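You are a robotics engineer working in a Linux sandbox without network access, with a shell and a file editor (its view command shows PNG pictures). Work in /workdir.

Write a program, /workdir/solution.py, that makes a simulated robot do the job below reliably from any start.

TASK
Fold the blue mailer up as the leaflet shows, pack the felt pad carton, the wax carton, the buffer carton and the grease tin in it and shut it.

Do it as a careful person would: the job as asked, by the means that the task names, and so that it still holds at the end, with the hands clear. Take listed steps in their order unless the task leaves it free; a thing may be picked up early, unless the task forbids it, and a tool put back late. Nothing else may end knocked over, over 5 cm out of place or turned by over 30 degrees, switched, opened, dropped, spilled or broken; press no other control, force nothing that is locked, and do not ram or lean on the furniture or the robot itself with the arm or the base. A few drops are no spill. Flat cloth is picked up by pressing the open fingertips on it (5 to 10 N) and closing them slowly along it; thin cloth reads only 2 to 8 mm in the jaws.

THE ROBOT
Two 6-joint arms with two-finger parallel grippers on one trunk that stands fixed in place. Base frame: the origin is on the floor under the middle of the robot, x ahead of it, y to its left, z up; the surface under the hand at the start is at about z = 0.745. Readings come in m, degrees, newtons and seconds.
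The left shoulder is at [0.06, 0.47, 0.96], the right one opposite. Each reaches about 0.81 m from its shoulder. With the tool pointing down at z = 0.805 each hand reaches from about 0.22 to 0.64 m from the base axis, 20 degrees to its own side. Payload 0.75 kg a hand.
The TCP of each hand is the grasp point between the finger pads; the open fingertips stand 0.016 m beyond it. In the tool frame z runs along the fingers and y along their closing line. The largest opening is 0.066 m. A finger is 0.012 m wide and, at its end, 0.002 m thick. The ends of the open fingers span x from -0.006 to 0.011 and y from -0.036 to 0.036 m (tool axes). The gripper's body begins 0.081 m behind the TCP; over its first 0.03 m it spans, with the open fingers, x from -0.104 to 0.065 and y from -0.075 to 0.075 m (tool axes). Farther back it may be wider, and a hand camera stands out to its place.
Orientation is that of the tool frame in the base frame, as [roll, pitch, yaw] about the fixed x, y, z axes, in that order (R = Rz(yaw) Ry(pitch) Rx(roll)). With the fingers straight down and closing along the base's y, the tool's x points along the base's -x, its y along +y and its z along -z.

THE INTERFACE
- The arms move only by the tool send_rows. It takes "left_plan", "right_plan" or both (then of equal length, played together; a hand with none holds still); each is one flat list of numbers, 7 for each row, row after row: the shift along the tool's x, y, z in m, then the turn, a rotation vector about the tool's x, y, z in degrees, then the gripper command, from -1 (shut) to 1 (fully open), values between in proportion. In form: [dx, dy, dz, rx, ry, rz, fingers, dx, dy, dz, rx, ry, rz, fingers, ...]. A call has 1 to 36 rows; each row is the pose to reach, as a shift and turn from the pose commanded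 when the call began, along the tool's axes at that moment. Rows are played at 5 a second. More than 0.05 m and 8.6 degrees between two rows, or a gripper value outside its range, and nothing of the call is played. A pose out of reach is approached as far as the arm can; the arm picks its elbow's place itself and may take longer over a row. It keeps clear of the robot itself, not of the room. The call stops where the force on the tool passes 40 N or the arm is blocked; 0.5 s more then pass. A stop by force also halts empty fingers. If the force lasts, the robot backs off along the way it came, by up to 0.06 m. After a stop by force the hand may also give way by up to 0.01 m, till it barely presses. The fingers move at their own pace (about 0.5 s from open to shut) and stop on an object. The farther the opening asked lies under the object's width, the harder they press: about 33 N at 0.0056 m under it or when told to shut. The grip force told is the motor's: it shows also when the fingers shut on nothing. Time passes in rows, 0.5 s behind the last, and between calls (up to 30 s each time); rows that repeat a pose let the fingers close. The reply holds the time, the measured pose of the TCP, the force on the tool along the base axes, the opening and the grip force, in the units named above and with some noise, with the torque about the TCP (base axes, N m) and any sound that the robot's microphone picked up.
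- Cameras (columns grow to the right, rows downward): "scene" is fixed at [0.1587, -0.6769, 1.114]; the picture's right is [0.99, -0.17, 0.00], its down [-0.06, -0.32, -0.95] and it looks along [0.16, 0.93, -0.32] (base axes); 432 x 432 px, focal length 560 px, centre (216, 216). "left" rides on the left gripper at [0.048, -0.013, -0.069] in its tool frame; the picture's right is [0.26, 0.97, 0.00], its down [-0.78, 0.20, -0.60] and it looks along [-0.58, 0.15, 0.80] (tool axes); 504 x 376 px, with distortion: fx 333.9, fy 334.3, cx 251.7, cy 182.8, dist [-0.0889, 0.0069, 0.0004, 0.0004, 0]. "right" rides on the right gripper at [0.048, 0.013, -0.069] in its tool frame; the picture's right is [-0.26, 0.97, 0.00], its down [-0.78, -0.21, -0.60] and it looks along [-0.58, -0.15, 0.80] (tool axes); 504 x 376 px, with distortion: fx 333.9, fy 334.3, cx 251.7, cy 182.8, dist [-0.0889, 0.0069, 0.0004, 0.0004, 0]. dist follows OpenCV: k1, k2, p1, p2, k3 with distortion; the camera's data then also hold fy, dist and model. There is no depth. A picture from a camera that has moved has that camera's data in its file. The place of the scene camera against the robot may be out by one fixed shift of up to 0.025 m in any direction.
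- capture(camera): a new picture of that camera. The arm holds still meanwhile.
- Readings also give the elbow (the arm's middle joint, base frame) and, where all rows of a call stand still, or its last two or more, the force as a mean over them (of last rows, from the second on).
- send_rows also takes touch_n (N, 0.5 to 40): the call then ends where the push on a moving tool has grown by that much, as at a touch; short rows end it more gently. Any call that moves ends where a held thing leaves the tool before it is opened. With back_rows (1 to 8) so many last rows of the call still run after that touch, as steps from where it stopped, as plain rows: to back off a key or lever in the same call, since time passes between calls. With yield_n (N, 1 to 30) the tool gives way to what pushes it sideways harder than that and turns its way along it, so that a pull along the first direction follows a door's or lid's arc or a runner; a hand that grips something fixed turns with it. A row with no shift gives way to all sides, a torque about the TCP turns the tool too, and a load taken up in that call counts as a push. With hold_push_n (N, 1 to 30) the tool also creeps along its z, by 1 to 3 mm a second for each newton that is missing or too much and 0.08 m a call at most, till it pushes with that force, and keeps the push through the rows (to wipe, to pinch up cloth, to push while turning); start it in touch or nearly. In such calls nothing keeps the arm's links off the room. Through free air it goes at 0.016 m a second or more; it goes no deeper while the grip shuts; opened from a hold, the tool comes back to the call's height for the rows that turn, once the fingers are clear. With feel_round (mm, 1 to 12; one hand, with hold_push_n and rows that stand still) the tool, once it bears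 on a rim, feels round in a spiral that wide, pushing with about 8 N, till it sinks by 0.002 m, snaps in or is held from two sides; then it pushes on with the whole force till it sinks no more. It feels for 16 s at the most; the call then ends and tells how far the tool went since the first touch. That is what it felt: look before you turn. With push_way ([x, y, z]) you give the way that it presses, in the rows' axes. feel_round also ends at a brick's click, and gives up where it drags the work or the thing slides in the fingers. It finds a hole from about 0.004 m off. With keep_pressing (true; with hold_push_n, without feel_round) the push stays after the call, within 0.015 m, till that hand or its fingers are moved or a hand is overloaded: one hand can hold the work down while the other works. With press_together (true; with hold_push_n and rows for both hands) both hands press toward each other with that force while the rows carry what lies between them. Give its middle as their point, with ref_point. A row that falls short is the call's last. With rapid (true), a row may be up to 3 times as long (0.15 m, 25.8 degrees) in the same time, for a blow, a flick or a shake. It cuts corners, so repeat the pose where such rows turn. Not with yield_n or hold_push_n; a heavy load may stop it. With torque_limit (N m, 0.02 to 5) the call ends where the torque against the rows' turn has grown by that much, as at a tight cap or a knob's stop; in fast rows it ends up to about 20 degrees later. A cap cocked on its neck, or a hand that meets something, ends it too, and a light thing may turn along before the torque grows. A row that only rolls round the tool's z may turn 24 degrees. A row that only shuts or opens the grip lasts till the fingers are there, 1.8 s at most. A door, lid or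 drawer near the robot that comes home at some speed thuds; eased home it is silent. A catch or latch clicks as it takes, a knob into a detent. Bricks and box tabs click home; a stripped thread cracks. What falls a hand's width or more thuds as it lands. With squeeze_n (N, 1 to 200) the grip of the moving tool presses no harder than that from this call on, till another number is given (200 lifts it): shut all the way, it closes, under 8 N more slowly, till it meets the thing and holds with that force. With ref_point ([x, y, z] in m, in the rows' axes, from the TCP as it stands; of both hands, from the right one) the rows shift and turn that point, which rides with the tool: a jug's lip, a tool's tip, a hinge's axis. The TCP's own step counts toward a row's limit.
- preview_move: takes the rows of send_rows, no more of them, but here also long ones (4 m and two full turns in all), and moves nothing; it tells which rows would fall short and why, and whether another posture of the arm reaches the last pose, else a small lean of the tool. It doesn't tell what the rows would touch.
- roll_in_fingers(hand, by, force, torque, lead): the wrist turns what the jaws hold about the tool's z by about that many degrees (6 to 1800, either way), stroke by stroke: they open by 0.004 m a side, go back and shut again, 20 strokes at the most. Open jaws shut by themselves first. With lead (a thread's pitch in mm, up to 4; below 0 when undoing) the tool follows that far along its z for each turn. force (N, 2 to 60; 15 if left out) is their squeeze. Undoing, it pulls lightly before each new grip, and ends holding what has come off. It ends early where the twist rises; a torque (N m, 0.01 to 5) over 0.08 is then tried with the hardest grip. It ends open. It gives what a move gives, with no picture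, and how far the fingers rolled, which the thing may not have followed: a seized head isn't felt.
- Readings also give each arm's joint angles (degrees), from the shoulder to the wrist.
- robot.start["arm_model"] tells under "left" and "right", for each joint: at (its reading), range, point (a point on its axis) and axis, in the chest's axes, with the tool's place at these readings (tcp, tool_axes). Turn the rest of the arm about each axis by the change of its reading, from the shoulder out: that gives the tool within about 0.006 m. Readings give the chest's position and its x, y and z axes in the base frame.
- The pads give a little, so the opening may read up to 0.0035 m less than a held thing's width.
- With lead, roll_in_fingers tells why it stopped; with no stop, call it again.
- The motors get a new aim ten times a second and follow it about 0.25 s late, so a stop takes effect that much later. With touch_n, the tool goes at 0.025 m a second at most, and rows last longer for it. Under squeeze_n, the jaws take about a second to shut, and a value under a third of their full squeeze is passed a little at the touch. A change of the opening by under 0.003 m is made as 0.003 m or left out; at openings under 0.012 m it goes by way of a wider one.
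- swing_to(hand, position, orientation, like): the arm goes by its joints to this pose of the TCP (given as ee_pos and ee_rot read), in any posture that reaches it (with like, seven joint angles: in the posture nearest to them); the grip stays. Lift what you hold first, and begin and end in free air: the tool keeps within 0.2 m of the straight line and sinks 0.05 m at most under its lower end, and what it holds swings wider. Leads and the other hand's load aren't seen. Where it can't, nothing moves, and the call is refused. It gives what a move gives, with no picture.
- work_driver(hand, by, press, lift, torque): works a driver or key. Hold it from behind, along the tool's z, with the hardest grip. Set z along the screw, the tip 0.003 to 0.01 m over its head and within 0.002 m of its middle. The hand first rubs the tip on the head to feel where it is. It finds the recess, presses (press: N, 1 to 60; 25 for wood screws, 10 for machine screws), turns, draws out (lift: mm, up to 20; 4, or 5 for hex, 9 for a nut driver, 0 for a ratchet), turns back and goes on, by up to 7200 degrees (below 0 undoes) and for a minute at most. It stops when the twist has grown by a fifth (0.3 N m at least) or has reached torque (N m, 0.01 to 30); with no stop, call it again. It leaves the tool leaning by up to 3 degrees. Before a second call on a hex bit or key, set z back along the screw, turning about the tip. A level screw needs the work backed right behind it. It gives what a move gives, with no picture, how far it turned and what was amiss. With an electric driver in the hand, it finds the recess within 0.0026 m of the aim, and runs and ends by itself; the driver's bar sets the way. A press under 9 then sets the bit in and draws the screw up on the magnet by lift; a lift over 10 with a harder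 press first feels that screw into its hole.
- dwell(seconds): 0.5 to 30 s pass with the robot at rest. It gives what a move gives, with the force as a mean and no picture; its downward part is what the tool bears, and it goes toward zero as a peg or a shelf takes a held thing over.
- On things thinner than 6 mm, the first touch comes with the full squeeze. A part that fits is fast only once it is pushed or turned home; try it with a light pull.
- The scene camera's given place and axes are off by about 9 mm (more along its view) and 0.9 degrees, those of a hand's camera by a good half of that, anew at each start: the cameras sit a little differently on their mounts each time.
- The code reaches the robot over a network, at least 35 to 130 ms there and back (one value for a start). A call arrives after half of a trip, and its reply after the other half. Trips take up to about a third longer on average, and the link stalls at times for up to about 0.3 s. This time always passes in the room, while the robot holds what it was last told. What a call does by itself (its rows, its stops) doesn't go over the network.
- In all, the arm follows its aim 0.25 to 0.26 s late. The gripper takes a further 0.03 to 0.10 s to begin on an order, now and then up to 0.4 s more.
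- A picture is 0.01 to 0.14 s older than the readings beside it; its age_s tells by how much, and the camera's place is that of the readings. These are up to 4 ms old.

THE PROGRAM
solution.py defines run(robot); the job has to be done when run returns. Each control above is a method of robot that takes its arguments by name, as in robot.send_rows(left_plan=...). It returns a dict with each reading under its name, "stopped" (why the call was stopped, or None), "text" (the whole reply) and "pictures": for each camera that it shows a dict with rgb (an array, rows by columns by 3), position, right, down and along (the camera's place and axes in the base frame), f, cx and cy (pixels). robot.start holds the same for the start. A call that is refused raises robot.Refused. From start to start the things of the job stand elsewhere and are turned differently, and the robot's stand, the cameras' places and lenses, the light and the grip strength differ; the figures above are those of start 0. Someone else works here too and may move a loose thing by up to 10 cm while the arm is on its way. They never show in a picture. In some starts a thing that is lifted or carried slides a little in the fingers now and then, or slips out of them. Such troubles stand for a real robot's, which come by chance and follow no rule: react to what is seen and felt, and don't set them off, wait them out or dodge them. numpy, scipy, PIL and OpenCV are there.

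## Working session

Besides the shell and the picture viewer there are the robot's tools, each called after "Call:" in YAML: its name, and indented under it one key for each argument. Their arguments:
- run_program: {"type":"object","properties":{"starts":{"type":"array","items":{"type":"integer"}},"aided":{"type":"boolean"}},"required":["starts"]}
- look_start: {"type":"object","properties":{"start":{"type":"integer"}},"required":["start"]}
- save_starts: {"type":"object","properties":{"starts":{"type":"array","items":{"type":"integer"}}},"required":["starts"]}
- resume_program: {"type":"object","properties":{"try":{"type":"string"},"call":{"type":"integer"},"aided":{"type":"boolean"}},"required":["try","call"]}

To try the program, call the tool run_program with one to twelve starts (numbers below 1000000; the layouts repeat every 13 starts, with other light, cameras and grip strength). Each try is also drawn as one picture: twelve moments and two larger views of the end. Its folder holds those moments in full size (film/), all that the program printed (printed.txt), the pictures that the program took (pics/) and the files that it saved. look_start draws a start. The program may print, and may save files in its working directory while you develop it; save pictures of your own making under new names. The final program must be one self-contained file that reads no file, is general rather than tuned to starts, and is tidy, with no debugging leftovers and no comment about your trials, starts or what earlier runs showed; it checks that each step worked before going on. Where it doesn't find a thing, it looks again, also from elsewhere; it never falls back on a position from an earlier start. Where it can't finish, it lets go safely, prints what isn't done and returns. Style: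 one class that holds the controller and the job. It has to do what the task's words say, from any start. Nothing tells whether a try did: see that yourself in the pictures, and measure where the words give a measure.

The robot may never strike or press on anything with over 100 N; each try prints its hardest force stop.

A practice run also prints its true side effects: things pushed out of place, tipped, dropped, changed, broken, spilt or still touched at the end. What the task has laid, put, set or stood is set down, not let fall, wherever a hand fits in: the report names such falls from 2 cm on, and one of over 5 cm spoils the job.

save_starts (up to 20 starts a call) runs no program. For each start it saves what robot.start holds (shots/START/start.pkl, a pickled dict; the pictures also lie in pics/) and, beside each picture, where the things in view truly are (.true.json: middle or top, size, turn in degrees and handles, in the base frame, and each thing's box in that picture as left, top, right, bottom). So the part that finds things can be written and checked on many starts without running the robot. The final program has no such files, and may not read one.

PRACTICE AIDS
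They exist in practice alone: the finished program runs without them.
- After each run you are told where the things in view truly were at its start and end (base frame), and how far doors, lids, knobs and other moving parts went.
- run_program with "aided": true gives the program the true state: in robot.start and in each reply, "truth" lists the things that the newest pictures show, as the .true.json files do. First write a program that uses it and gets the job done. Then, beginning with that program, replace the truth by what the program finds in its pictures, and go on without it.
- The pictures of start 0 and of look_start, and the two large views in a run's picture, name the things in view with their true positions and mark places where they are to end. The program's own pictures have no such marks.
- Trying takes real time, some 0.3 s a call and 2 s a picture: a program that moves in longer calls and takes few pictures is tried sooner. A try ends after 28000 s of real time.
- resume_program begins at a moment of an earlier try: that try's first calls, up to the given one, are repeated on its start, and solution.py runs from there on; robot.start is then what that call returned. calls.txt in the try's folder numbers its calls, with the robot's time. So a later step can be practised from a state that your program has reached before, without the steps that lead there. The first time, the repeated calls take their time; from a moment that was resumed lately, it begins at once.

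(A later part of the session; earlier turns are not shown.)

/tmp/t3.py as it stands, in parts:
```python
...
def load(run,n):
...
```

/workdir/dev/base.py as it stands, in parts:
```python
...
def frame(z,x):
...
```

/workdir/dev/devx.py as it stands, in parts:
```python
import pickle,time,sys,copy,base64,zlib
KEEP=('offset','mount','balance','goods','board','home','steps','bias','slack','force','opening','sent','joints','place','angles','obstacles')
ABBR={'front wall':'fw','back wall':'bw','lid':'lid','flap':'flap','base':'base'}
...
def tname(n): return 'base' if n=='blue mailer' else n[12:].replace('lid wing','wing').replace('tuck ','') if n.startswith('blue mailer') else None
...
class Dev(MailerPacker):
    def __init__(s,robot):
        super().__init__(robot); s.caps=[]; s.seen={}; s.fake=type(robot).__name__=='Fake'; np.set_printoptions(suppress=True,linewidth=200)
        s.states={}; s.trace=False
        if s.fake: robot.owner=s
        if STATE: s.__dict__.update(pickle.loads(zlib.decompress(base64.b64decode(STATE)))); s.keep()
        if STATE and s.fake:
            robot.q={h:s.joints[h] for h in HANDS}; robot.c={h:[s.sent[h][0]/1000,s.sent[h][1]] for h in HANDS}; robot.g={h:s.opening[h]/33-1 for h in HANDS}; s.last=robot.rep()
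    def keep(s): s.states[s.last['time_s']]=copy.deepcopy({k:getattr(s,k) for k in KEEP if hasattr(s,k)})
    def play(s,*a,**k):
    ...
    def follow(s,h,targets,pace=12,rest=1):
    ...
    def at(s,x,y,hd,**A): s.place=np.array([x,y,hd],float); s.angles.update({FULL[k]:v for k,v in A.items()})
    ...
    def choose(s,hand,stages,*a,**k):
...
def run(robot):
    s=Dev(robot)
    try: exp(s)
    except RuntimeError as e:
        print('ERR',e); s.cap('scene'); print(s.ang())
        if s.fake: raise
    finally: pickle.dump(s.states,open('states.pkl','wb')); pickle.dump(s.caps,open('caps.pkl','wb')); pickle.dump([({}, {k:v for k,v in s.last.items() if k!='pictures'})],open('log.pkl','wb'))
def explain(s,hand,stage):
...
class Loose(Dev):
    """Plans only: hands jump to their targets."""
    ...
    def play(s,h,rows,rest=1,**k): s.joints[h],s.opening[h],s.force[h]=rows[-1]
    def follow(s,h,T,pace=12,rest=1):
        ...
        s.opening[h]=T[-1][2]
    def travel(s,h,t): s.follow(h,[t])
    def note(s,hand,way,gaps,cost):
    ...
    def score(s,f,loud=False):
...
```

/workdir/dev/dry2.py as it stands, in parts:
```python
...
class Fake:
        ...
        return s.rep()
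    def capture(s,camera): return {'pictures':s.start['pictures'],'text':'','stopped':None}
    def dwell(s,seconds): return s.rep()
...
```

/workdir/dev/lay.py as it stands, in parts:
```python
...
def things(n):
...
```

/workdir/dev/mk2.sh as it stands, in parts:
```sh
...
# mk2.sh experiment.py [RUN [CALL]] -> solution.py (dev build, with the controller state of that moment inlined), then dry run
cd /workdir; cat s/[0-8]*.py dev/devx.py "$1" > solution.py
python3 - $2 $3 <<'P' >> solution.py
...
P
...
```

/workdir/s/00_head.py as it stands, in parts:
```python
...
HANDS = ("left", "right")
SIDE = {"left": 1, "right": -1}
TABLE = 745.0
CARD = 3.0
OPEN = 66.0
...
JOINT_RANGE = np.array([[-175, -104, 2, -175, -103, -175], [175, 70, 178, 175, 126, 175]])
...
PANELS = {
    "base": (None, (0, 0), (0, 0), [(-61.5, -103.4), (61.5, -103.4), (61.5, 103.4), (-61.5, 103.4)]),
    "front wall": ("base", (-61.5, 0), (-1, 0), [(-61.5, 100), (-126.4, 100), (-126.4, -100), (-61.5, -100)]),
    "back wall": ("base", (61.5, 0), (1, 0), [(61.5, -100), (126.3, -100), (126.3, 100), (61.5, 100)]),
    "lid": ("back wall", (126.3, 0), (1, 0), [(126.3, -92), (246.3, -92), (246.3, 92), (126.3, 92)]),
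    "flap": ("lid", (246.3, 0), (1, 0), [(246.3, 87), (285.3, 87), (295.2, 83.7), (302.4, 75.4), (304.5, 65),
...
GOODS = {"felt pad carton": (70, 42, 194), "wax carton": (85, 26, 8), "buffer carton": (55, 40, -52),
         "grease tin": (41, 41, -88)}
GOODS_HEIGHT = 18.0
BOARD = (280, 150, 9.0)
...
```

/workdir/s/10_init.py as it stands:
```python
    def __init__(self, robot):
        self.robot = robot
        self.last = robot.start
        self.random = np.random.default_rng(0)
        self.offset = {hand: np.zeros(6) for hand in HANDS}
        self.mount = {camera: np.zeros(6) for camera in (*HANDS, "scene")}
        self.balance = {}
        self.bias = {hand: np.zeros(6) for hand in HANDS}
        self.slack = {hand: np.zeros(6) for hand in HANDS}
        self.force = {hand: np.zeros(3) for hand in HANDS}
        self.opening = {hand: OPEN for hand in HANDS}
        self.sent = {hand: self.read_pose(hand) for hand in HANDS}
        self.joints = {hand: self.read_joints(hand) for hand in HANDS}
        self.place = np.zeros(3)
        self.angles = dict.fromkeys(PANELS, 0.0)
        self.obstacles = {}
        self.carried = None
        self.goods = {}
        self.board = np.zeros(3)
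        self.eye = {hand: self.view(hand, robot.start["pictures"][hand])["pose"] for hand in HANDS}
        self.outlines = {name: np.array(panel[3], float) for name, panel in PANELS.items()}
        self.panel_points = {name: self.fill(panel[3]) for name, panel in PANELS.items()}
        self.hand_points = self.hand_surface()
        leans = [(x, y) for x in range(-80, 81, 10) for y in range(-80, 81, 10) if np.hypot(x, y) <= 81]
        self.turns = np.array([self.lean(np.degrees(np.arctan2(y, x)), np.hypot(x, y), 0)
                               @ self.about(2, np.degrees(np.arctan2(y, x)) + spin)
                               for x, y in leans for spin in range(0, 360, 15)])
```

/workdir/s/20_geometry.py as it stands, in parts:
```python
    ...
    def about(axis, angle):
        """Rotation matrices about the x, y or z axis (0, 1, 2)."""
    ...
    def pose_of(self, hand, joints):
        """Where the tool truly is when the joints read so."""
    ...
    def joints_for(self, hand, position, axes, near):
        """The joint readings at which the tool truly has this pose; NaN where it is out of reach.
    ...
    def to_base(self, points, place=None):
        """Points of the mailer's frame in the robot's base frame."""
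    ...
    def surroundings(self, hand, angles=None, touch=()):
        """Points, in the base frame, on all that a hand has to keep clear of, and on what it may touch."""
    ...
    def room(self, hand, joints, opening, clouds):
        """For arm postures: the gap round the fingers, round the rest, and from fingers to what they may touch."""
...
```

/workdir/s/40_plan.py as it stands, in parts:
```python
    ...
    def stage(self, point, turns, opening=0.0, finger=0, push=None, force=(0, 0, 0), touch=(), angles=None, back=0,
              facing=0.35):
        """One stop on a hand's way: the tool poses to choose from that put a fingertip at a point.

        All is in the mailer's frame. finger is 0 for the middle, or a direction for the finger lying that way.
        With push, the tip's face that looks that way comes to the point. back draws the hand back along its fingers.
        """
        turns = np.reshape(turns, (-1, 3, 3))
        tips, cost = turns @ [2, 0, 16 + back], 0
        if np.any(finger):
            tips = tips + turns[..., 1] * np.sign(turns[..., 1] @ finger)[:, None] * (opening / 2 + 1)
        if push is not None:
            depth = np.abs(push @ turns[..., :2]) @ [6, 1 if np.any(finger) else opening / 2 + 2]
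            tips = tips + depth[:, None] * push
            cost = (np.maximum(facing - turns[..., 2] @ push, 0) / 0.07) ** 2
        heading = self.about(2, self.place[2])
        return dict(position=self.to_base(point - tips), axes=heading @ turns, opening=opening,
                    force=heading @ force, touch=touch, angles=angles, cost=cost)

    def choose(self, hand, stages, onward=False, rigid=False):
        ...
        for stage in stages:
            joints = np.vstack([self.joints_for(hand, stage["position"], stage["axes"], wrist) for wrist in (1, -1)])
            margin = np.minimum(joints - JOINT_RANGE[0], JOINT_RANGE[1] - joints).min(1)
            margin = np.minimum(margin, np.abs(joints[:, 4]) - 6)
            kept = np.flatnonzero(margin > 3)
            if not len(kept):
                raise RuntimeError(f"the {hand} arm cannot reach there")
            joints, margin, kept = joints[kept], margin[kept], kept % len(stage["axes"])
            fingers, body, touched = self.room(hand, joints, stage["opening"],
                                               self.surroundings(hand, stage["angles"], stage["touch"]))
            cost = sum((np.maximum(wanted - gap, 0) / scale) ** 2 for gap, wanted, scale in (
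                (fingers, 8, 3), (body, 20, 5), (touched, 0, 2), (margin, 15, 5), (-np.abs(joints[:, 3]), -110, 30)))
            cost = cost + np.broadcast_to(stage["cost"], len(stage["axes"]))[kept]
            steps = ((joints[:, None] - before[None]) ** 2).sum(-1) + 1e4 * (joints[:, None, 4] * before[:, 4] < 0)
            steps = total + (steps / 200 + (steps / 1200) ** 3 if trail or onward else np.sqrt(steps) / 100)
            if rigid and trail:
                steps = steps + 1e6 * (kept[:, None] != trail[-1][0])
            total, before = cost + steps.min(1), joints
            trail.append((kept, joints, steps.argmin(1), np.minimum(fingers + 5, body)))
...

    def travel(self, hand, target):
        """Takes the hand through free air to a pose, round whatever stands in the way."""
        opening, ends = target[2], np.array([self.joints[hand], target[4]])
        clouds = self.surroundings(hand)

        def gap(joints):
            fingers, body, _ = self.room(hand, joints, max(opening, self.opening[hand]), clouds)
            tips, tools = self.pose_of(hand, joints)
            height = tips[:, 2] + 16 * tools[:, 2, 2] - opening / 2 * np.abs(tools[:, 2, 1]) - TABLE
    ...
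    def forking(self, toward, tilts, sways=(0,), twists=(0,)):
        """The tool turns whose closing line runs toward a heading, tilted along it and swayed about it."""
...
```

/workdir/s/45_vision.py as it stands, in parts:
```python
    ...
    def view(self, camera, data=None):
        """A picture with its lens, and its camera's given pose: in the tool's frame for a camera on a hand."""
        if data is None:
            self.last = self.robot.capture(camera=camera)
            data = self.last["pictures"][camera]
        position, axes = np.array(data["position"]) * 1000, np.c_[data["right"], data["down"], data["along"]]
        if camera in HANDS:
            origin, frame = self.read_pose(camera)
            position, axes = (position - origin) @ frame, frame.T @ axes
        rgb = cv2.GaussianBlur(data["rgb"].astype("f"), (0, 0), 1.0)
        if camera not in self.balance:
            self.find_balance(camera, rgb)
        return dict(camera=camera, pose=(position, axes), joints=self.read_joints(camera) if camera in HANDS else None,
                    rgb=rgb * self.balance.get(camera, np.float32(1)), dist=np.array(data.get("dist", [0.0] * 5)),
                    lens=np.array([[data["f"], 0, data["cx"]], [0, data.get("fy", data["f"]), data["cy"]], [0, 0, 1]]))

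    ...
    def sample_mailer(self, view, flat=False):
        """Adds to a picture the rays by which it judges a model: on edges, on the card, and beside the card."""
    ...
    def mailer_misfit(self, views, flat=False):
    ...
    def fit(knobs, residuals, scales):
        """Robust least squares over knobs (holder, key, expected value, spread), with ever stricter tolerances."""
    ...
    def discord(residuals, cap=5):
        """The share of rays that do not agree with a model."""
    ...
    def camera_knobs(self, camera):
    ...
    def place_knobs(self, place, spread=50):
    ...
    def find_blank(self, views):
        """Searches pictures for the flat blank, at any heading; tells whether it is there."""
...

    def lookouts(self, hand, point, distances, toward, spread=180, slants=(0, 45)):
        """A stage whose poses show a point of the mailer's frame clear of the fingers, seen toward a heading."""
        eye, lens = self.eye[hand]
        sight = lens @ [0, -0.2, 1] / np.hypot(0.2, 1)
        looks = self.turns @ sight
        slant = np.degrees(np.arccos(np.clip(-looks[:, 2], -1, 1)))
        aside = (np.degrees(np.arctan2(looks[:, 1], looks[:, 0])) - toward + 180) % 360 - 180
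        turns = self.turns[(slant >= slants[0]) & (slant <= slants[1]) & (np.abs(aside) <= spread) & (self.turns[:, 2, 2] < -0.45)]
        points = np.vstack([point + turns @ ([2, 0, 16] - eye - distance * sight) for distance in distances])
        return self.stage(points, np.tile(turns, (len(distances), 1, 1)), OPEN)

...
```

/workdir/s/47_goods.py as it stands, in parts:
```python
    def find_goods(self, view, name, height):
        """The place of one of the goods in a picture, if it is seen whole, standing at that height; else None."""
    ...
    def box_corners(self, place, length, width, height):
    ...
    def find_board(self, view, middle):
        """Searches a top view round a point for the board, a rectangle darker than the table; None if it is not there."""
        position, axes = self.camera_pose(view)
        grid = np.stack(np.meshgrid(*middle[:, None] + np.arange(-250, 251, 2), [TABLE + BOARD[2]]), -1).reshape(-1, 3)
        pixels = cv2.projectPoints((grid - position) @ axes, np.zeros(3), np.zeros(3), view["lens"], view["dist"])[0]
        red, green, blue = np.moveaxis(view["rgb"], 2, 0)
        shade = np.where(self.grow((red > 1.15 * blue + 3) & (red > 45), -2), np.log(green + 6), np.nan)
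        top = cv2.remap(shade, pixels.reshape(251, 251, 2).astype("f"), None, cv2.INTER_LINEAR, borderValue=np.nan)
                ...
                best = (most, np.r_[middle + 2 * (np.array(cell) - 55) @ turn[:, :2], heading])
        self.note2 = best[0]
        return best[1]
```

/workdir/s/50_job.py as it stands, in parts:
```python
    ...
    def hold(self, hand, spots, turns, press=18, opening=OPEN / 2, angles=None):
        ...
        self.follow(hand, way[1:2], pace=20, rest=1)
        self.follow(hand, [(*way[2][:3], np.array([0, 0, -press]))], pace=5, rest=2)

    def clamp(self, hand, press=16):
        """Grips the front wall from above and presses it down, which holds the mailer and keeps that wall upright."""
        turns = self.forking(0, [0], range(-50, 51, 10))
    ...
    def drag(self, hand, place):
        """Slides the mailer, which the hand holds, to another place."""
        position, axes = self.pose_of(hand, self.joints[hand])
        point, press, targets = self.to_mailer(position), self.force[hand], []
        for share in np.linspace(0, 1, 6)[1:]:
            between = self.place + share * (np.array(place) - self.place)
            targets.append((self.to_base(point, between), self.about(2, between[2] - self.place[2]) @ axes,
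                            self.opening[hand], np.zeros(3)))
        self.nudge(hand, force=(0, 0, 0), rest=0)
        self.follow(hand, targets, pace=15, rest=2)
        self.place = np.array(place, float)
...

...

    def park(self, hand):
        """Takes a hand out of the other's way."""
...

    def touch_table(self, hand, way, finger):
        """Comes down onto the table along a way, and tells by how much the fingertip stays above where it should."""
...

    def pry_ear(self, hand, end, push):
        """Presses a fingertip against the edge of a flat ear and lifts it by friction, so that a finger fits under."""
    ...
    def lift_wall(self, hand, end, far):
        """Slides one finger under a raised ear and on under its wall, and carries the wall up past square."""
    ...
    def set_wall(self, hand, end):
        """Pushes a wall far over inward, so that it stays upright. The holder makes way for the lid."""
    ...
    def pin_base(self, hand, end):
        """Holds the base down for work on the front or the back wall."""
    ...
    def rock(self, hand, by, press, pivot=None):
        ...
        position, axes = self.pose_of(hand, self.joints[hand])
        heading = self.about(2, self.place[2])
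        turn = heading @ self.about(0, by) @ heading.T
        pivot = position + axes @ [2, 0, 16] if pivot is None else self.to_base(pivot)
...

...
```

View /tmp/a.png

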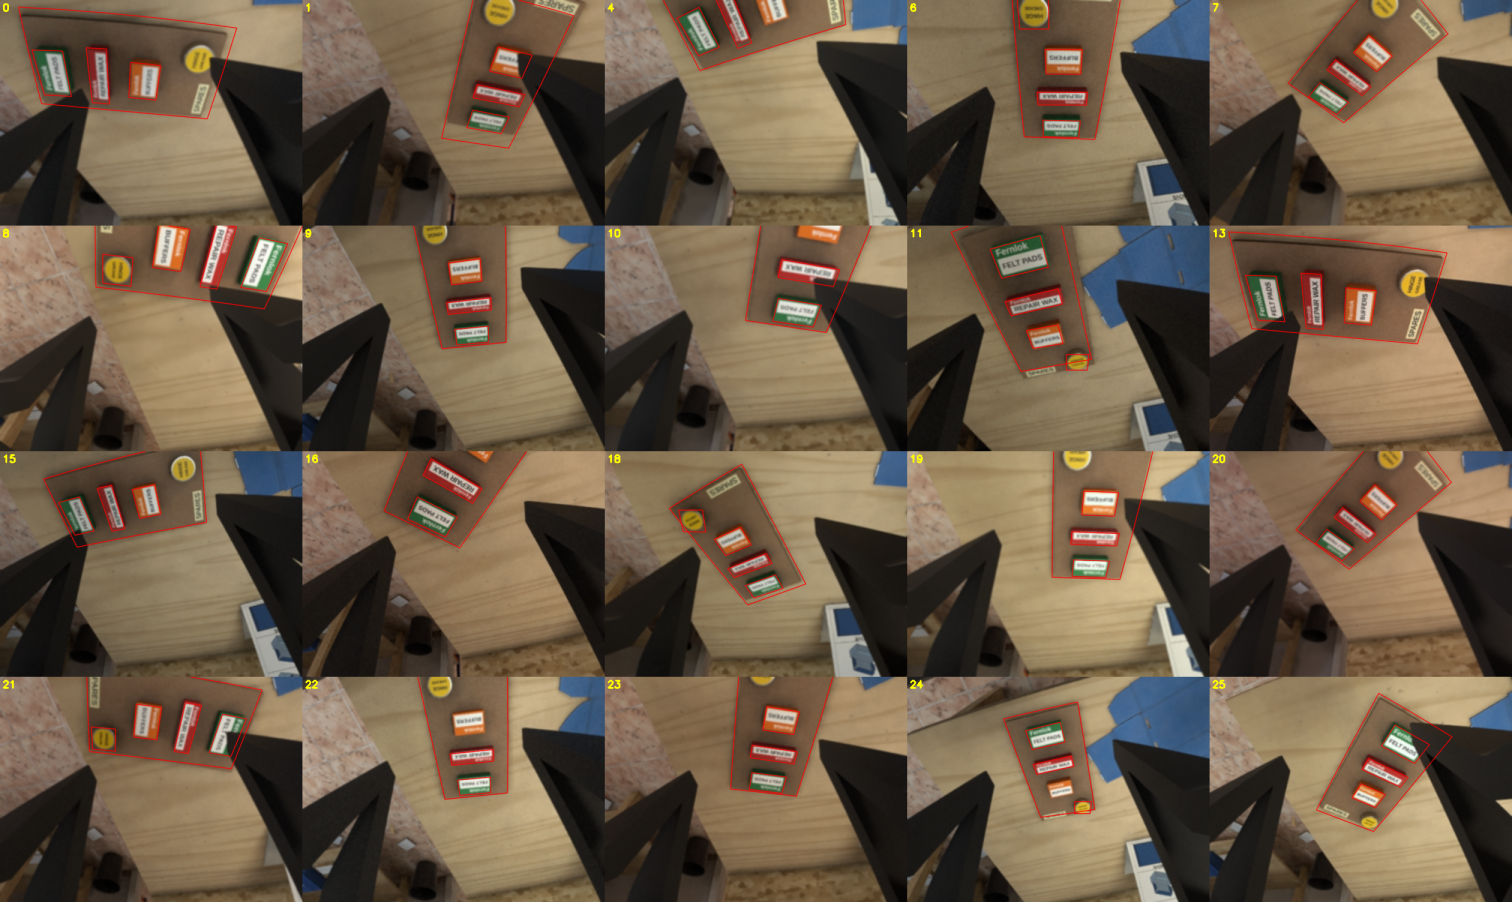

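```bash
cd /workdir; python3 - <<'P'
f='s/40_plan.py'; t=open(f).read()
t=t.replace("""              facing=0.35):
        \"\"\"One stop""","""              facing=0.35, place=None):
        \"\"\"One stop""")
t=t.replace("""        heading = self.about(2, self.place[2])
        return dict(position=self.to_base(point - tips), axes""","""        heading = self.about(2, (self.place if place is None else place)[2])
        return dict(position=self.to_base(point - tips, place), axes""")
t=t.replace("All is in the mailer's frame. finger","All is in the mailer's frame, or in that of another place. finger")
open(f,'w').write(t)

f='s/45_vision.py'; t=open(f).read()
t=t[:t.index('    def lookouts')]+'''    def observe(self, views, hinges=()):
        """Fits the mailer's place and angles to pictures, where the hinges named may be anywhere; tells if all agrees."""
        place, angles, outcomes = self.place, self.angles, []

        def residuals():
            return self.mailer_misfit(views)

        def trial(name, angle):
            self.angles[name] = angle
            return self.discord(residuals(), 10) + abs(angle - angles[name]) / 20000

        for turn in (None, 0, -30, 30):
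            self.place, self.angles = place + [0, 0, turn or 0], dict(angles)
            if turn is not None:
                self.fit(self.place_knobs(self.place, 100), residuals, (80, 60, 40, 25, 15, 8))
            for name in hinges:
                self.angles[name] = min([angles[name], *np.arange(-12.0, 121, 6)], key=lambda angle: trial(name, angle))
            knobs = [(self.angles, name, angle, 5 if name in hinges else 0.2 + min(abs(angle), 20) / 10)
                     for name, angle in self.angles.items() if name != "base"]
            self.fit(self.place_knobs(self.place) + knobs, residuals, (12, 8, 5, 3, 2, 1.5, 1.5))
            outcomes.append((self.discord(residuals()), self.place, self.angles))
            if outcomes[-1][0] < 0.16:
                break
        discord, self.place, self.angles = min(outcomes, key=lambda outcome: outcome[0])
        return discord < 0.3

    def lookouts(self, hand, point, distances, toward=0, spread=180, slants=(0, 45)):
        """A stage whose poses show a point (x, y) on the table clear of the fingers, seen toward a heading."""
        eye, lens = self.eye[hand]
        sight = lens @ [0, -0.2, 1] / np.hypot(0.2, 1)
        looks = self.turns @ sight
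        slant = np.degrees(np.arccos(np.clip(-looks[:, 2], -1, 1)))
        aside = (np.degrees(np.arctan2(looks[:, 1], looks[:, 0])) - toward + 180) % 360 - 180
        turns = self.turns[(slant >= slants[0]) & (slant <= slants[1]) & (np.abs(aside) <= spread) & (self.turns[:, 2, 2] < -0.45)]
        points = np.vstack([turns @ ([2, 0, 16] - eye - distance * sight) for distance in distances])
        return self.stage(points, np.tile(turns, (len(distances), 1, 1)), OPEN, place=(*point, 0))

    def look_from(self, hand, stage):
        """Takes a hand to one of a stage's poses, and a picture from there once the arm is at rest."""
        self.travel(hand, self.choose(hand, [stage])[0])
        self.play(hand, [(self.joints[hand], OPEN, np.zeros(3))], 1)
        return self.view(hand)

    def calibrate(self, count):
        """Finds how the joints' readings and the cameras are off, from pictures of the flat blank; tells if all agree."""
        views = [self.sample_mailer(self.view("scene"), True)]
        for hand in HANDS:
            stage = self.lookouts(hand, self.to_base([20, -40 * (hand == "right"), 0])[:2], (220, 280, 350, 430), slants=(0, 55))
            joints = self.joints_for(hand, stage["position"], stage["axes"], 1)
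            kept = np.flatnonzero(((joints > JOINT_RANGE[0] + 15) & (joints < JOINT_RANGE[1] - 15)).all(1)
                                  & (joints[:, 4] > 20) & (np.abs(joints[:, 3]) < 100))
            kept = self.random.permutation(kept)[:600]
            kept = kept[np.minimum(*self.room(hand, joints[kept], OPEN, self.surroundings(hand))[:2]) > 60]
            chosen = [self.joints[hand]]
            for _ in range(count):
                apart = np.linalg.norm((joints[kept, None] - chosen) * [2, 2, 2, 1, 1, 0.7], axis=-1).min(1)
                chosen.append(joints[kept[apart.argmax()]])
            for _ in range(count):
                nearest = 1 + np.argmin([np.abs(each - self.joints[hand]).max() for each in chosen[1:]])
                self.travel(hand, (None, None, OPEN, None, chosen.pop(nearest)), 3)
                views.append(self.sample_mailer(self.view(hand), True))
                own = [view for view in views if view["camera"] == hand]
                self.fit(self.camera_knobs(hand), lambda: self.mailer_misfit(own, True), (40, 25, 15, 8, 4))
            self.park(hand, 400)
        views.append(self.sample_mailer(self.view("scene"), True))
        knobs = self.place_knobs(self.place) + [knob for camera in self.mount for knob in self.camera_knobs(camera)]
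        self.fit(knobs, lambda: self.mailer_misfit(views, True), (30, 15, 8, 4, 2, 1.5, 1, 1, 1))
        return max(self.discord(self.mailer_misfit([view], True)) for view in views) < 0.25

    def park(self, hand, distance=340):
        """Takes a hand to its own side, out of the other's way, where its camera overlooks the mailer."""
        stage = self.lookouts(hand, self.to_base([15, 0, 0])[:2], (distance, distance + 40), -90 * SIDE[hand], 50, (30, 52))
        self.travel(hand, self.choose(hand, [stage])[0], 3)

    def survey(self, *hinges):
        """Finds how the mailer stands, with all cameras; looks again from farther off if it is not made out."""
        for distance in (340, 400, 460):
            free = [hand for hand in HANDS if hand != self.holder]
            for hand in free:
                self.park(hand, distance)
            views = [self.sample_mailer(self.view(camera)) for camera in ("scene", *free)]
            if self.observe(views, hinges):
                return
        raise RuntimeError("the mailer is not made out")
'''
open(f,'w').write(t)
f='s/40_plan.py'; t=open(f).read()
t=t.replace("def travel(self, hand, target):","def travel(self, hand, target, rest=1):").replace("""np.zeros(3)))
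        self.play(hand, rows)
""","""np.zeros(3)))
        self.play(hand, rows, rest)
""")
open(f,'w').write(t)

t=open('s/47_goods.py').read()
t=t.replace("        self.note2 = best[0]\n","")
t+='''
    def mark(self, name, place, length, width, height):
        """Notes where a thing stands, and its top as an obstacle."""
        self.things[name] = place
        self.obstacles[name] = self.to_base([(u, v, height) for u in np.linspace(-length / 2, length / 2, length // 12 + 2)
                                             for v in np.linspace(-width / 2, width / 2, width // 12 + 2)], place)

    def footing(self, place):
        """The height at which a thing stands: on the board, or beside it."""
        corners = self.box_corners(self.things["board"], *BOARD)[:, :2].astype("f")
        return BOARD[2] * (cv2.pointPolygonTest(corners, tuple(place[:2]), False) > 0)

    def survey_goods(self, names):
        """Finds the board and these goods, looking round for them if they are not where they were."""
        known = [self.things["board"][:2]] if "board" in self.things else []
        missing = {"board", *names}
        for spot in known + [(450, -200), (560, -280), (500, -80), (350, -120), (380, -320), (620, -150)]:
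            for _ in range(2):
                view = self.look_from("right", self.lookouts("right", spot, (330, 380), slants=(0, 25)))
                found = [place[:2] for name in GOODS if (place := self.find_goods(view, name, BOARD[2])) is not None]
                board = self.find_board(view, np.mean(found or [spot], 0))
                if board is not None and "board" in missing and np.linalg.norm(board[:2] - spot) < 50:
                    self.mark("board", board, *BOARD)
                    missing.remove("board")
                if "board" not in missing or (board is None and not found):
                    break
                spot = np.mean(found, 0) if board is None else board[:2]
            for name in sorted(missing) if "board" not in missing else ():
                place = self.find_goods(view, name, BOARD[2])
                place = place if place is None else self.find_goods(view, name, self.footing(place))
                if place is not None:
                    self.mark(name, place, *GOODS[name][:2], self.footing(place) + GOODS_HEIGHT)
                    missing.remove(name)
            if not missing:
                return
        raise RuntimeError(f"not found: {', '.join(sorted(missing))}")
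'''
open('s/47_goods.py','w').write(t)

f='s/10_init.py'; t=open(f).read()
t=t.replace("""        self.goods = {}
        self.board = np.zeros(3)
""","""        self.holder = None
        self.things = {}
""")
open(f,'w').write(t)

f='s/50_job.py'; t=open(f).read()
a=t.index('    def park(self, hand):'); b=t.index('    def touch_table')
t=t[:a]+'''    def slide(self, hand, place, goal, spots, height, press, touch=()):
        """Presses both open fingertips on a flat thing, at one of the spots, and drags it from its place to a goal."""
        turns = np.vstack([self.forking(toward, [0], range(-40, 41, 10)) for toward in {spot[2] for spot in spots}])
        turns = [(turn, spot) for spot in spots for turn in self.forking(spot[2], [0], range(-40, 41, 10))]
        points, turns = np.array([[*spot[:2], height] for _, spot in turns]), np.array([turn for turn, _ in turns])
        shift = np.r_[goal[:2] - place[:2], 0]
        pull = 0.4 * press * shift / max(np.linalg.norm(shift), 30)
        stops = [(0, 45, 0), (0, 8, 0), (0, 0, press)] + [(share, 0, press) for share in (0.1, 0.4, 0.7, 1)] + [(1, 2, 0), (1, 45, 0)]
        stages = []
        for share, up, force in stops:
            between = place + share * (goal - place)
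            force = (pull * (share > 0) - [0, 0, press]) @ self.about(2, between[2]) * force / press
            stages.append(self.stage(points + [0, 0, up], turns, OPEN, 0, np.array([0, 0, -1.0]), force, touch, place=between))
        way = self.choose(hand, stages, rigid=True)
        self.travel(hand, way[0])
        self.follow(hand, way[1:2], pace=20)
        self.follow(hand, way[2:3], pace=5, rest=2)
        self.follow(hand, way[3:-2], pace=8, rest=2)
        self.follow(hand, way[-2:], pace=8)

'''+t[b:]
t=t.replace("        turns = np.vstack([self.forking(toward, [0], range(-40, 41, 10)) for toward in {spot[2] for spot in spots}])\n","")
open(f,'w').write(t)

f='dev/devx.py'; t=open(f).read()
t=t.replace("'goods','board','home','steps'","'things','holder','home','steps','start_place','eye'")
t=t.replace("    def keep(s):","""    def truth(s):
        T={tname(t['name']):t for t in s.last.get('truth') or []}
        s.tru={**getattr(s,'tru',{}),**{k:t['now'] for k,t in T.items() if k in PANELS and 'now' in t}}
        return {k:t['now'] for k,t in T.items() if k in PANELS and 'now' in t},(np.array([T['base']['centre'][0]*1000,T['base']['centre'][1]*1000,T['base']['yaw']+90]) if 'base' in T else None)
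    def view(s,c,data=None):
        v=super().view(c,data)
        if data is None: v['truth']=s.truth(); v['t']=s.last['time_s']; s.keep()
        return v
    def observe(s,views,hinges=()):
        if s.fake: return True
        rec=dict(views=[{**{k:x for k,x in v.items() if k!='rays'},'rgb':cv2.imencode('.png',v['rgb'].clip(0,255).astype(np.uint8))[1]} for v in views],hinges=hinges,place=s.place.copy(),angles=dict(s.angles),offset=copy.deepcopy(s.offset),mount=copy.deepcopy(s.mount))
        ok=super().observe(views,hinges); A={}; P=None
        for v in views: A.update(v['truth'][0]); P=v['truth'][1] if v['truth'][1] is not None else P
        rec.update(true=A,trueplace=P,outplace=s.place.copy(),out=dict(s.angles)); s.obs.append(rec); s.keep()
        print('@%.0f obs%d'%(s.last['time_s'],len(s.obs)-1),'%.2f'%s.discord(s.mailer_misfit(views)),'%.0f,%.0f,%.0f'%tuple(s.place),'' if P is None else 'e%.0f,%.0f,%.0f'%tuple(s.place-P),*['%s=%.0f'%(ABBR[k],a)+('(%.0f)'%A[k] if k in A and abs(A[k]-a)>2.5 else '' if k in A else '?') for k,a in s.angles.items() if k in hinges or abs(A.get(k,a)-a)>4 or abs(a-rec['angles'][k])>4])
        return ok
    def keep(s):""")
t=t.replace("s.states={}; s.trace=False","s.states={}; s.trace=False; s.obs=[]")
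t=t.replace("finally: pickle.dump(s.states","finally: pickle.dump(s.obs,open('obs.pkl','wb')); pickle.dump(s.states")
t=t.replace("def travel(s,h,t): s.follow(h,[t])","def travel(s,h,t,rest=1): s.follow(h,[t])")
open(f,'w').write(t)
P
cat > dev/e45.py <<'E'
def exp(s):
    s=Loose(s.robot); s.fake=True
    def reset(x,y,h,**A):
        s.angles=dict.fromkeys(PANELS,0.0); s.at(x,y,h,**A); s.opening={k:66 for k in HANDS}; return s.score(lambda:(s.park('left'),s.park('right')))
    s.settle=lambda h:None; s.touch_table=lambda h,w,f:(s.follow(h,w[2:3]),0)[1]
    for x in (280,330,380):
      for y in (180,220):
        for h in (-10,5,22):
            print(x,y,h,reset(x,y,h),s.score(lambda:(s.pin_base('right','back'),s.pry_ear('left','back',6),s.lift_wall('left','back',120),s.set_wall('left','back'))))
    for x in (390,420):
      for y in (180,220):
        for h in (-15,0,20):
            print(x,y,h,reset(x,y,h,bw=78),s.score(lambda:(s.pin_base('right','front'),s.pry_ear('left','front',6),s.lift_wall('left','front',110),s.set_wall('left','front'))))
E
time dev/mk2.sh dev/e45.py
```

```text
280 180 -10  hold:71/-6 pry_:1/62 pry_:1/62 lift:105/5 lift:100/5 set_:64/3
280 180 5  hold:44/-1 pry_:2/62 pry_:1/62 lift:106/5 lift:102/5 set_:57/2
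280 180 22  hold:15/10 pry_:2/43 pry_:2/43 lift:206/-25 lift:200/-25 set_:55/5
280 220 -10  hold:69/-6 pry_:3/62 pry_:1/62 lift:105/5 lift:101/5 set_:61/3
280 220 5  hold:44/-1 pry_:2/62 pry_:1/62 lift:105/5 lift:101/5 set_:59/2
280 220 22  hold:20/2 pry_:2/62 pry_:2/62 lift:204/-25 lift:199/-25 set_:56/3
330 180 -10  hold:39/0 pry_:2/62 pry_:1/62 lift:106/5 lift:101/5 set_:101/-0
330 180 5  hold:22/2 pry_:2/62 pry_:1/62 lift:105/5 lift:101/5 set_:61/3
330 180 22  hold:5/15 pry_:2/63 pry_:1/63 lift:110/5 lift:105/5 set_:56/5
330 220 -10  hold:40/-1 pry_:2/62 pry_:1/62 lift:107/5 lift:103/5 set_:93/1
330 220 5  hold:25/4 pry_:2/62 pry_:1/62 lift:105/5 lift:101/5 set_:60/3
330 220 22  hold:2/16 pry_:2/62 pry_:1/62 lift:108/5 lift:104/5 set_:57/2
380 180 -10  hold:11/12 pry_:2/62 pry_:1/62 lift:105/5 lift:103/5 set_:141/-0
380 180 5  hold:3/19 pry_:2/62 pry_:1/62 lift:105/5 lift:101/5 set_:86/1
380 180 22  hold:2/18 pry_:1/49 pry_:1/49 lift:109/5 lift:103/5 set_:54/5
380 220 -10  hold:13/8 pry_:2/62 pry_:1/62 lift:105/5 lift:103/5 set_:138/-0
380 220 5  hold:2/19 pry_:2/62 pry_:1/62 lift:105/5 lift:101/5 set_:84/1
380 220 22  hold:2/18 pry_:2/63 pry_:1/63 lift:108/5 lift:102/5 set_:54/5
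390 180 -15  hold:31/1 pry_:3/35 pry_:1/35 lift:43/13 lift:38/13 set_:38/6
390 180 0  hold:30/1 pry_:3/35 pry_:2/35 lift:56/13 lift:52/13 set_:76/5
390 180 20  hold:77/-4 pry_:3/30 pry_:2/30 lift:315/-12 lift:217/-10 set_:130/3
390 220 -15  hold:31/1 pry_:2/35 pry_:1/35 lift:43/13 lift:38/13 set_:38/5
390 220 0  hold:55/0 pry_:3/35 pry_:2/35 lift:54/13 lift:49/13 set_:80/5
390 220 20  X:999/-99
420 180 -15  hold:27/1 pry_:2/35 pry_:1/35 lift:42/14 lift:38/14 set_:22/8
420 180 0  hold:39/2 pry_:3/35 pry_:1/35 lift:54/13 lift:50/13 set_:37/5
420 180 20  hold:96/-5 pry_:2/35 pry_:2/35 lift:116/0 lift:110/0 set_:64/7
420 220 -15  hold:35/1 pry_:2/35 pry_:1/35 lift:42/14 lift:37/14 set_:22/8
420 220 0  hold:111/-9 pry_:3/35 pry_:1/35 lift:52/13 lift:48/13 set_:40/5
420 220 20  X:999/-99
dry ok: robot 0 s, cpu 246.2 s, max rotvec step 0.0
real	4m7.027s
user	3m33.259s
sys	0m47.045s
```

```bash
cd /workdir; python3 - <<'P'
f='s/40_plan.py'; t=open(f).read()
t=t.replace("""            fingers, body, touched = self.room(hand, joints, stage["opening"],
                                               self.surroundings(hand, stage["angles"], stage["touch"]))
""","""            fingers = body = touched = np.full(len(joints), 99.0)
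            if stage["touch"] is not None:
                fingers, body, touched = self.room(hand, joints, stage["opening"],
                                                   self.surroundings(hand, stage["angles"], stage["touch"]))
""")
open(f,'w').write(t)
f='s/50_job.py'; t=open(f).read()
t=t.replace("np.array([0, 0, -1.0]), force, touch, place=between))","np.array([0, 0, -1.0]), force,\n                                     None if share else touch, place=between))")
t=t.replace("""        self.follow(hand, [(*way[2][:3], np.array([0, 0, -press]))], pace=5, rest=2)

    def clamp(""","""        self.follow(hand, [(*way[2][:3], np.array([0, 0, -press]))], pace=5, rest=2)
        self.holder = hand

    def clamp(""")
t=t.replace("""        position, axes = self.pose_of(hand, self.joints[hand])
        self.follow(hand, [(position + [0, 0, 8], axes""","""        position, axes = self.pose_of(hand, self.joints[hand])
        self.holder = None if hand == self.holder else self.holder
        self.follow(hand, [(position + [0, 0, 8], axes""")
open(f,'w').write(t)
open('s/60_steps.py','w').write('''
    # ---- the job ----

    def seek_blank(self):
        """Finds the flat blank in the scene picture and the left hand's, looking round for it if need be."""
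        for spot in (None, (380, 220), (380, 380), (400, 60)):
            if spot:
                self.look_from("left", self.lookouts("left", spot, (380, 430)))
            if self.find_blank([self.sample_mailer(self.view(camera), True) for camera in ("left", "scene")]):
                return
        raise RuntimeError("the blank is not found")

    def take_bearings(self, count):
        for _ in range(3):
            if self.calibrate(count):
                return
            self.seek_blank()
        raise RuntimeError("the cameras do not agree on the blank")

    def shift_board(self, goal):
        """Drags the board, with what is on it, to a place."""
        spots = [(u, v, 0) for u in range(-60, 61, 20) for v in (-58, 58)]
        for _ in range(4):
            place = self.things["board"]
            turn = (goal[2] - place[2] + 90) % 180 - 90
            if np.linalg.norm(goal[:2] - place[:2]) < 18 and abs(turn) < 15:
                return
            self.slide("right", place, np.r_[goal[:2], place[2] + turn], spots, BOARD[2], 10, ["board"])
            self.things["board"] = goal
            self.survey_goods([name for name in GOODS if name in self.things])
        raise RuntimeError("the board does not come to its place")

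    def shift_mailer(self, goal, spots, height=CARD, touch=()):
        """Drags the mailer near to a place, with the left fingertips pressed on it."""
        for _ in range(3):
            if np.linalg.norm(goal[:2] - self.place[:2]) < 20 and abs(goal[2] - self.place[2]) < 6:
                break
            self.slide("left", self.place, np.array(goal, float), spots, height, 10, touch)
            self.place = np.array(goal, float)
            self.survey()

    def lay_out(self):
        """Gets to know the table, and puts the blank where both arms reach it, clear of the board and the leaflet."""
        self.seek_blank()
        self.take_bearings(4)
        x, y, _ = self.place
        back = self.to_base(self.panel_points["flap"])[:, 0].max() + 25
        self.obstacles["leaflet"] = np.array([(back + 0.4 * z, y + aside, TABLE + z)
                                              for aside in range(-260, 261, 20) for z in range(0, 261, 20)])
        self.survey_goods(GOODS)
        self.home = self.things["board"]
        edge = self.box_corners(self.home, *BOARD)[:, 1].max()
        self.shift_board(self.home - [0, max(min(edge + 70, self.home[1] + 215), 0), 0])
        self.survey()
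        self.shift_mailer(np.array([np.clip(x + 15, x - 55, 380), 205, 10]), [(u, 0, toward) for u in (0, 30) for toward in (0, 45, 90, 135)])
        self.take_bearings(9)
''')
P
cat > dev/e46.py <<'E'
def exp(s):
    if s.fake: s.calibrate=lambda n:True; s.survey_goods=lambda n:s.mark('board',s.things.get('board',np.array([453,-15,-11.])),*BOARD)
    sg=s.survey_goods
    def survey_goods(n):
        sg(n); T={t['name']:t for t in s.last.get('truth') or []}
        print('@%.0f goods'%s.last['time_s'],s.things['board'].round(),*[(s.things[k][:2]-np.array(T[k.replace('board','spares board')]['centre'][:2])*1000).round() for k in s.things if k.replace('board','spares board') in T])
    s.survey_goods=survey_goods
    s.lay_out(); s.survey()
    s.pin_base('right','back'); s.survey()
    s.pry_ear('left','back',6); s.survey('left back ear','back wall')
E
START=6 dev/mk2.sh dev/e46.py | tail -22
```

```text
  File "/workdir/solution.py", line 248, in read_pose
    return (np.array(self.last[f"{hand}_ee_pos"]) * 1000,
KeyError: 'left_ee_pos'
```

```bash
cd /workdir; sed -i "s/def capture(s,camera): return {'pictures':s.start\['pictures'\],'text':'','stopped':None}/def capture(s,camera): return {**s.rep(),'pictures':s.start['pictures']}/" dev/dry2.py; sed -i "s/def exp(s):\n    if s.fake/XX/" dev/e46.py; sed -i "s/    if s.fake: s.calibrate=/    if s.fake: s.seek_blank=lambda:s.at(360,341,26); s.calibrate=/" dev/e46.py; START=6 dev/mk2.sh dev/e46.py | tail -22; python3 - <<'P'
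import pickle,glob
print(open(glob.glob('/workdir/runs/086_start1/pics/*')[0][:-4].rstrip('.')+'.json').read()[:300] if 0 else '')
C=pickle.load(open('/workdir/runs/083_start4/caps.pkl','rb')); print(C[0]['read'].keys())
P
grep -n "def cap" -A2 dev/base.py | cut -c1-300
```

```text
@0 goods [453. -15. -11.]
slide r q5 62 cost 4 gap 40 40 40 40 40 40 40 40 40 | 53/10/-0 53/10/-0 53/10/-0 53/10/-0
@0 goods [ 453. -170.  -11.]
park l q5 103 cost 1 gap 40 | -138/54/-38
park r q5 24 cost 1 gap 40 | 55/61/9
slide l q5 70 cost 3 gap 40 40 40 40 40 40 40 40 40 | 180/30/0 178/30/0 164/30/-0 164/30/-0
park l q5 103 cost 0 gap 40 | -131/58/-14
park r q5 33 cost 0 gap 40 | 69/51/-19
park l q5 103 cost 0 gap 40 | -131/58/-14
park r q5 33 cost 0 gap 40 | 69/51/-19
hold r q5 23 cost 2 gap 22 19 20 | 56/36/34 56/36/49 56/36/49
park l q5 103 cost 0 gap 40 | -131/58/-14
pry_ear l q5 70 cost 1 gap 40 40 40 40 40 40 40 40 40 40 40 40 40 | -161/21/-20 -161/21/-20 -161/21/-20 -161/21/-20
pry_ear l q5 70 cost 1 gap 40 40 40 40 40 40 40 40 40 40 40 40 40 | -161/21/-20 -161/21/-20 -161/21/-20 -161/21/-20
park l q5 99 cost 0 gap 40 | -137/50/-53
dry ok: robot 65 s, cpu 6.8 s, max rotvec step 7.6

dict_keys(['stopped', 'text', 'time_s', 'left_ee_pos', 'left_ee_rot', 'left_force', 'left_mean force', 'left_moment', 'left_width', 'left_finger_force', 'left_joint angles', 'left_elbow', 'right_ee_pos', 'right_ee_rot', 'right_force', 'right_mean force', 'right_moment', 'right_width', 'right_finger_force', 'right_joint angles', 'right_elbow', "right joints allow a turn about the tool's z of", 'chest position', 'chest axes'])
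47:    def cap(s,c,tag=''):
48-        r=s.r.capture(camera=c); s.caps.append(dict(cam=c,tag=tag,pic=r['pictures'][c],truth=r.get('truth'),read={k:v for k,v in s.last.items() if k not in('pictures','truth','arm_model')},cmd=dict(s.cmd)))
49-        s.truth=r.get('truth'); return r
```

```bash
cd /workdir; sed -i 's/self.last = self.robot.capture(camera=camera)/self.last = {**self.last, **self.robot.capture(camera=camera)}/' s/45_vision.py; echo "    print(list(s.robot.capture(camera='scene'))[:8])" >> dev/e46.py; START=6 dev/mk2.sh dev/e46.py | tail -1
```

```text
dry ok: robot 65 s, cpu 6.3 s, max rotvec step 7.6
```

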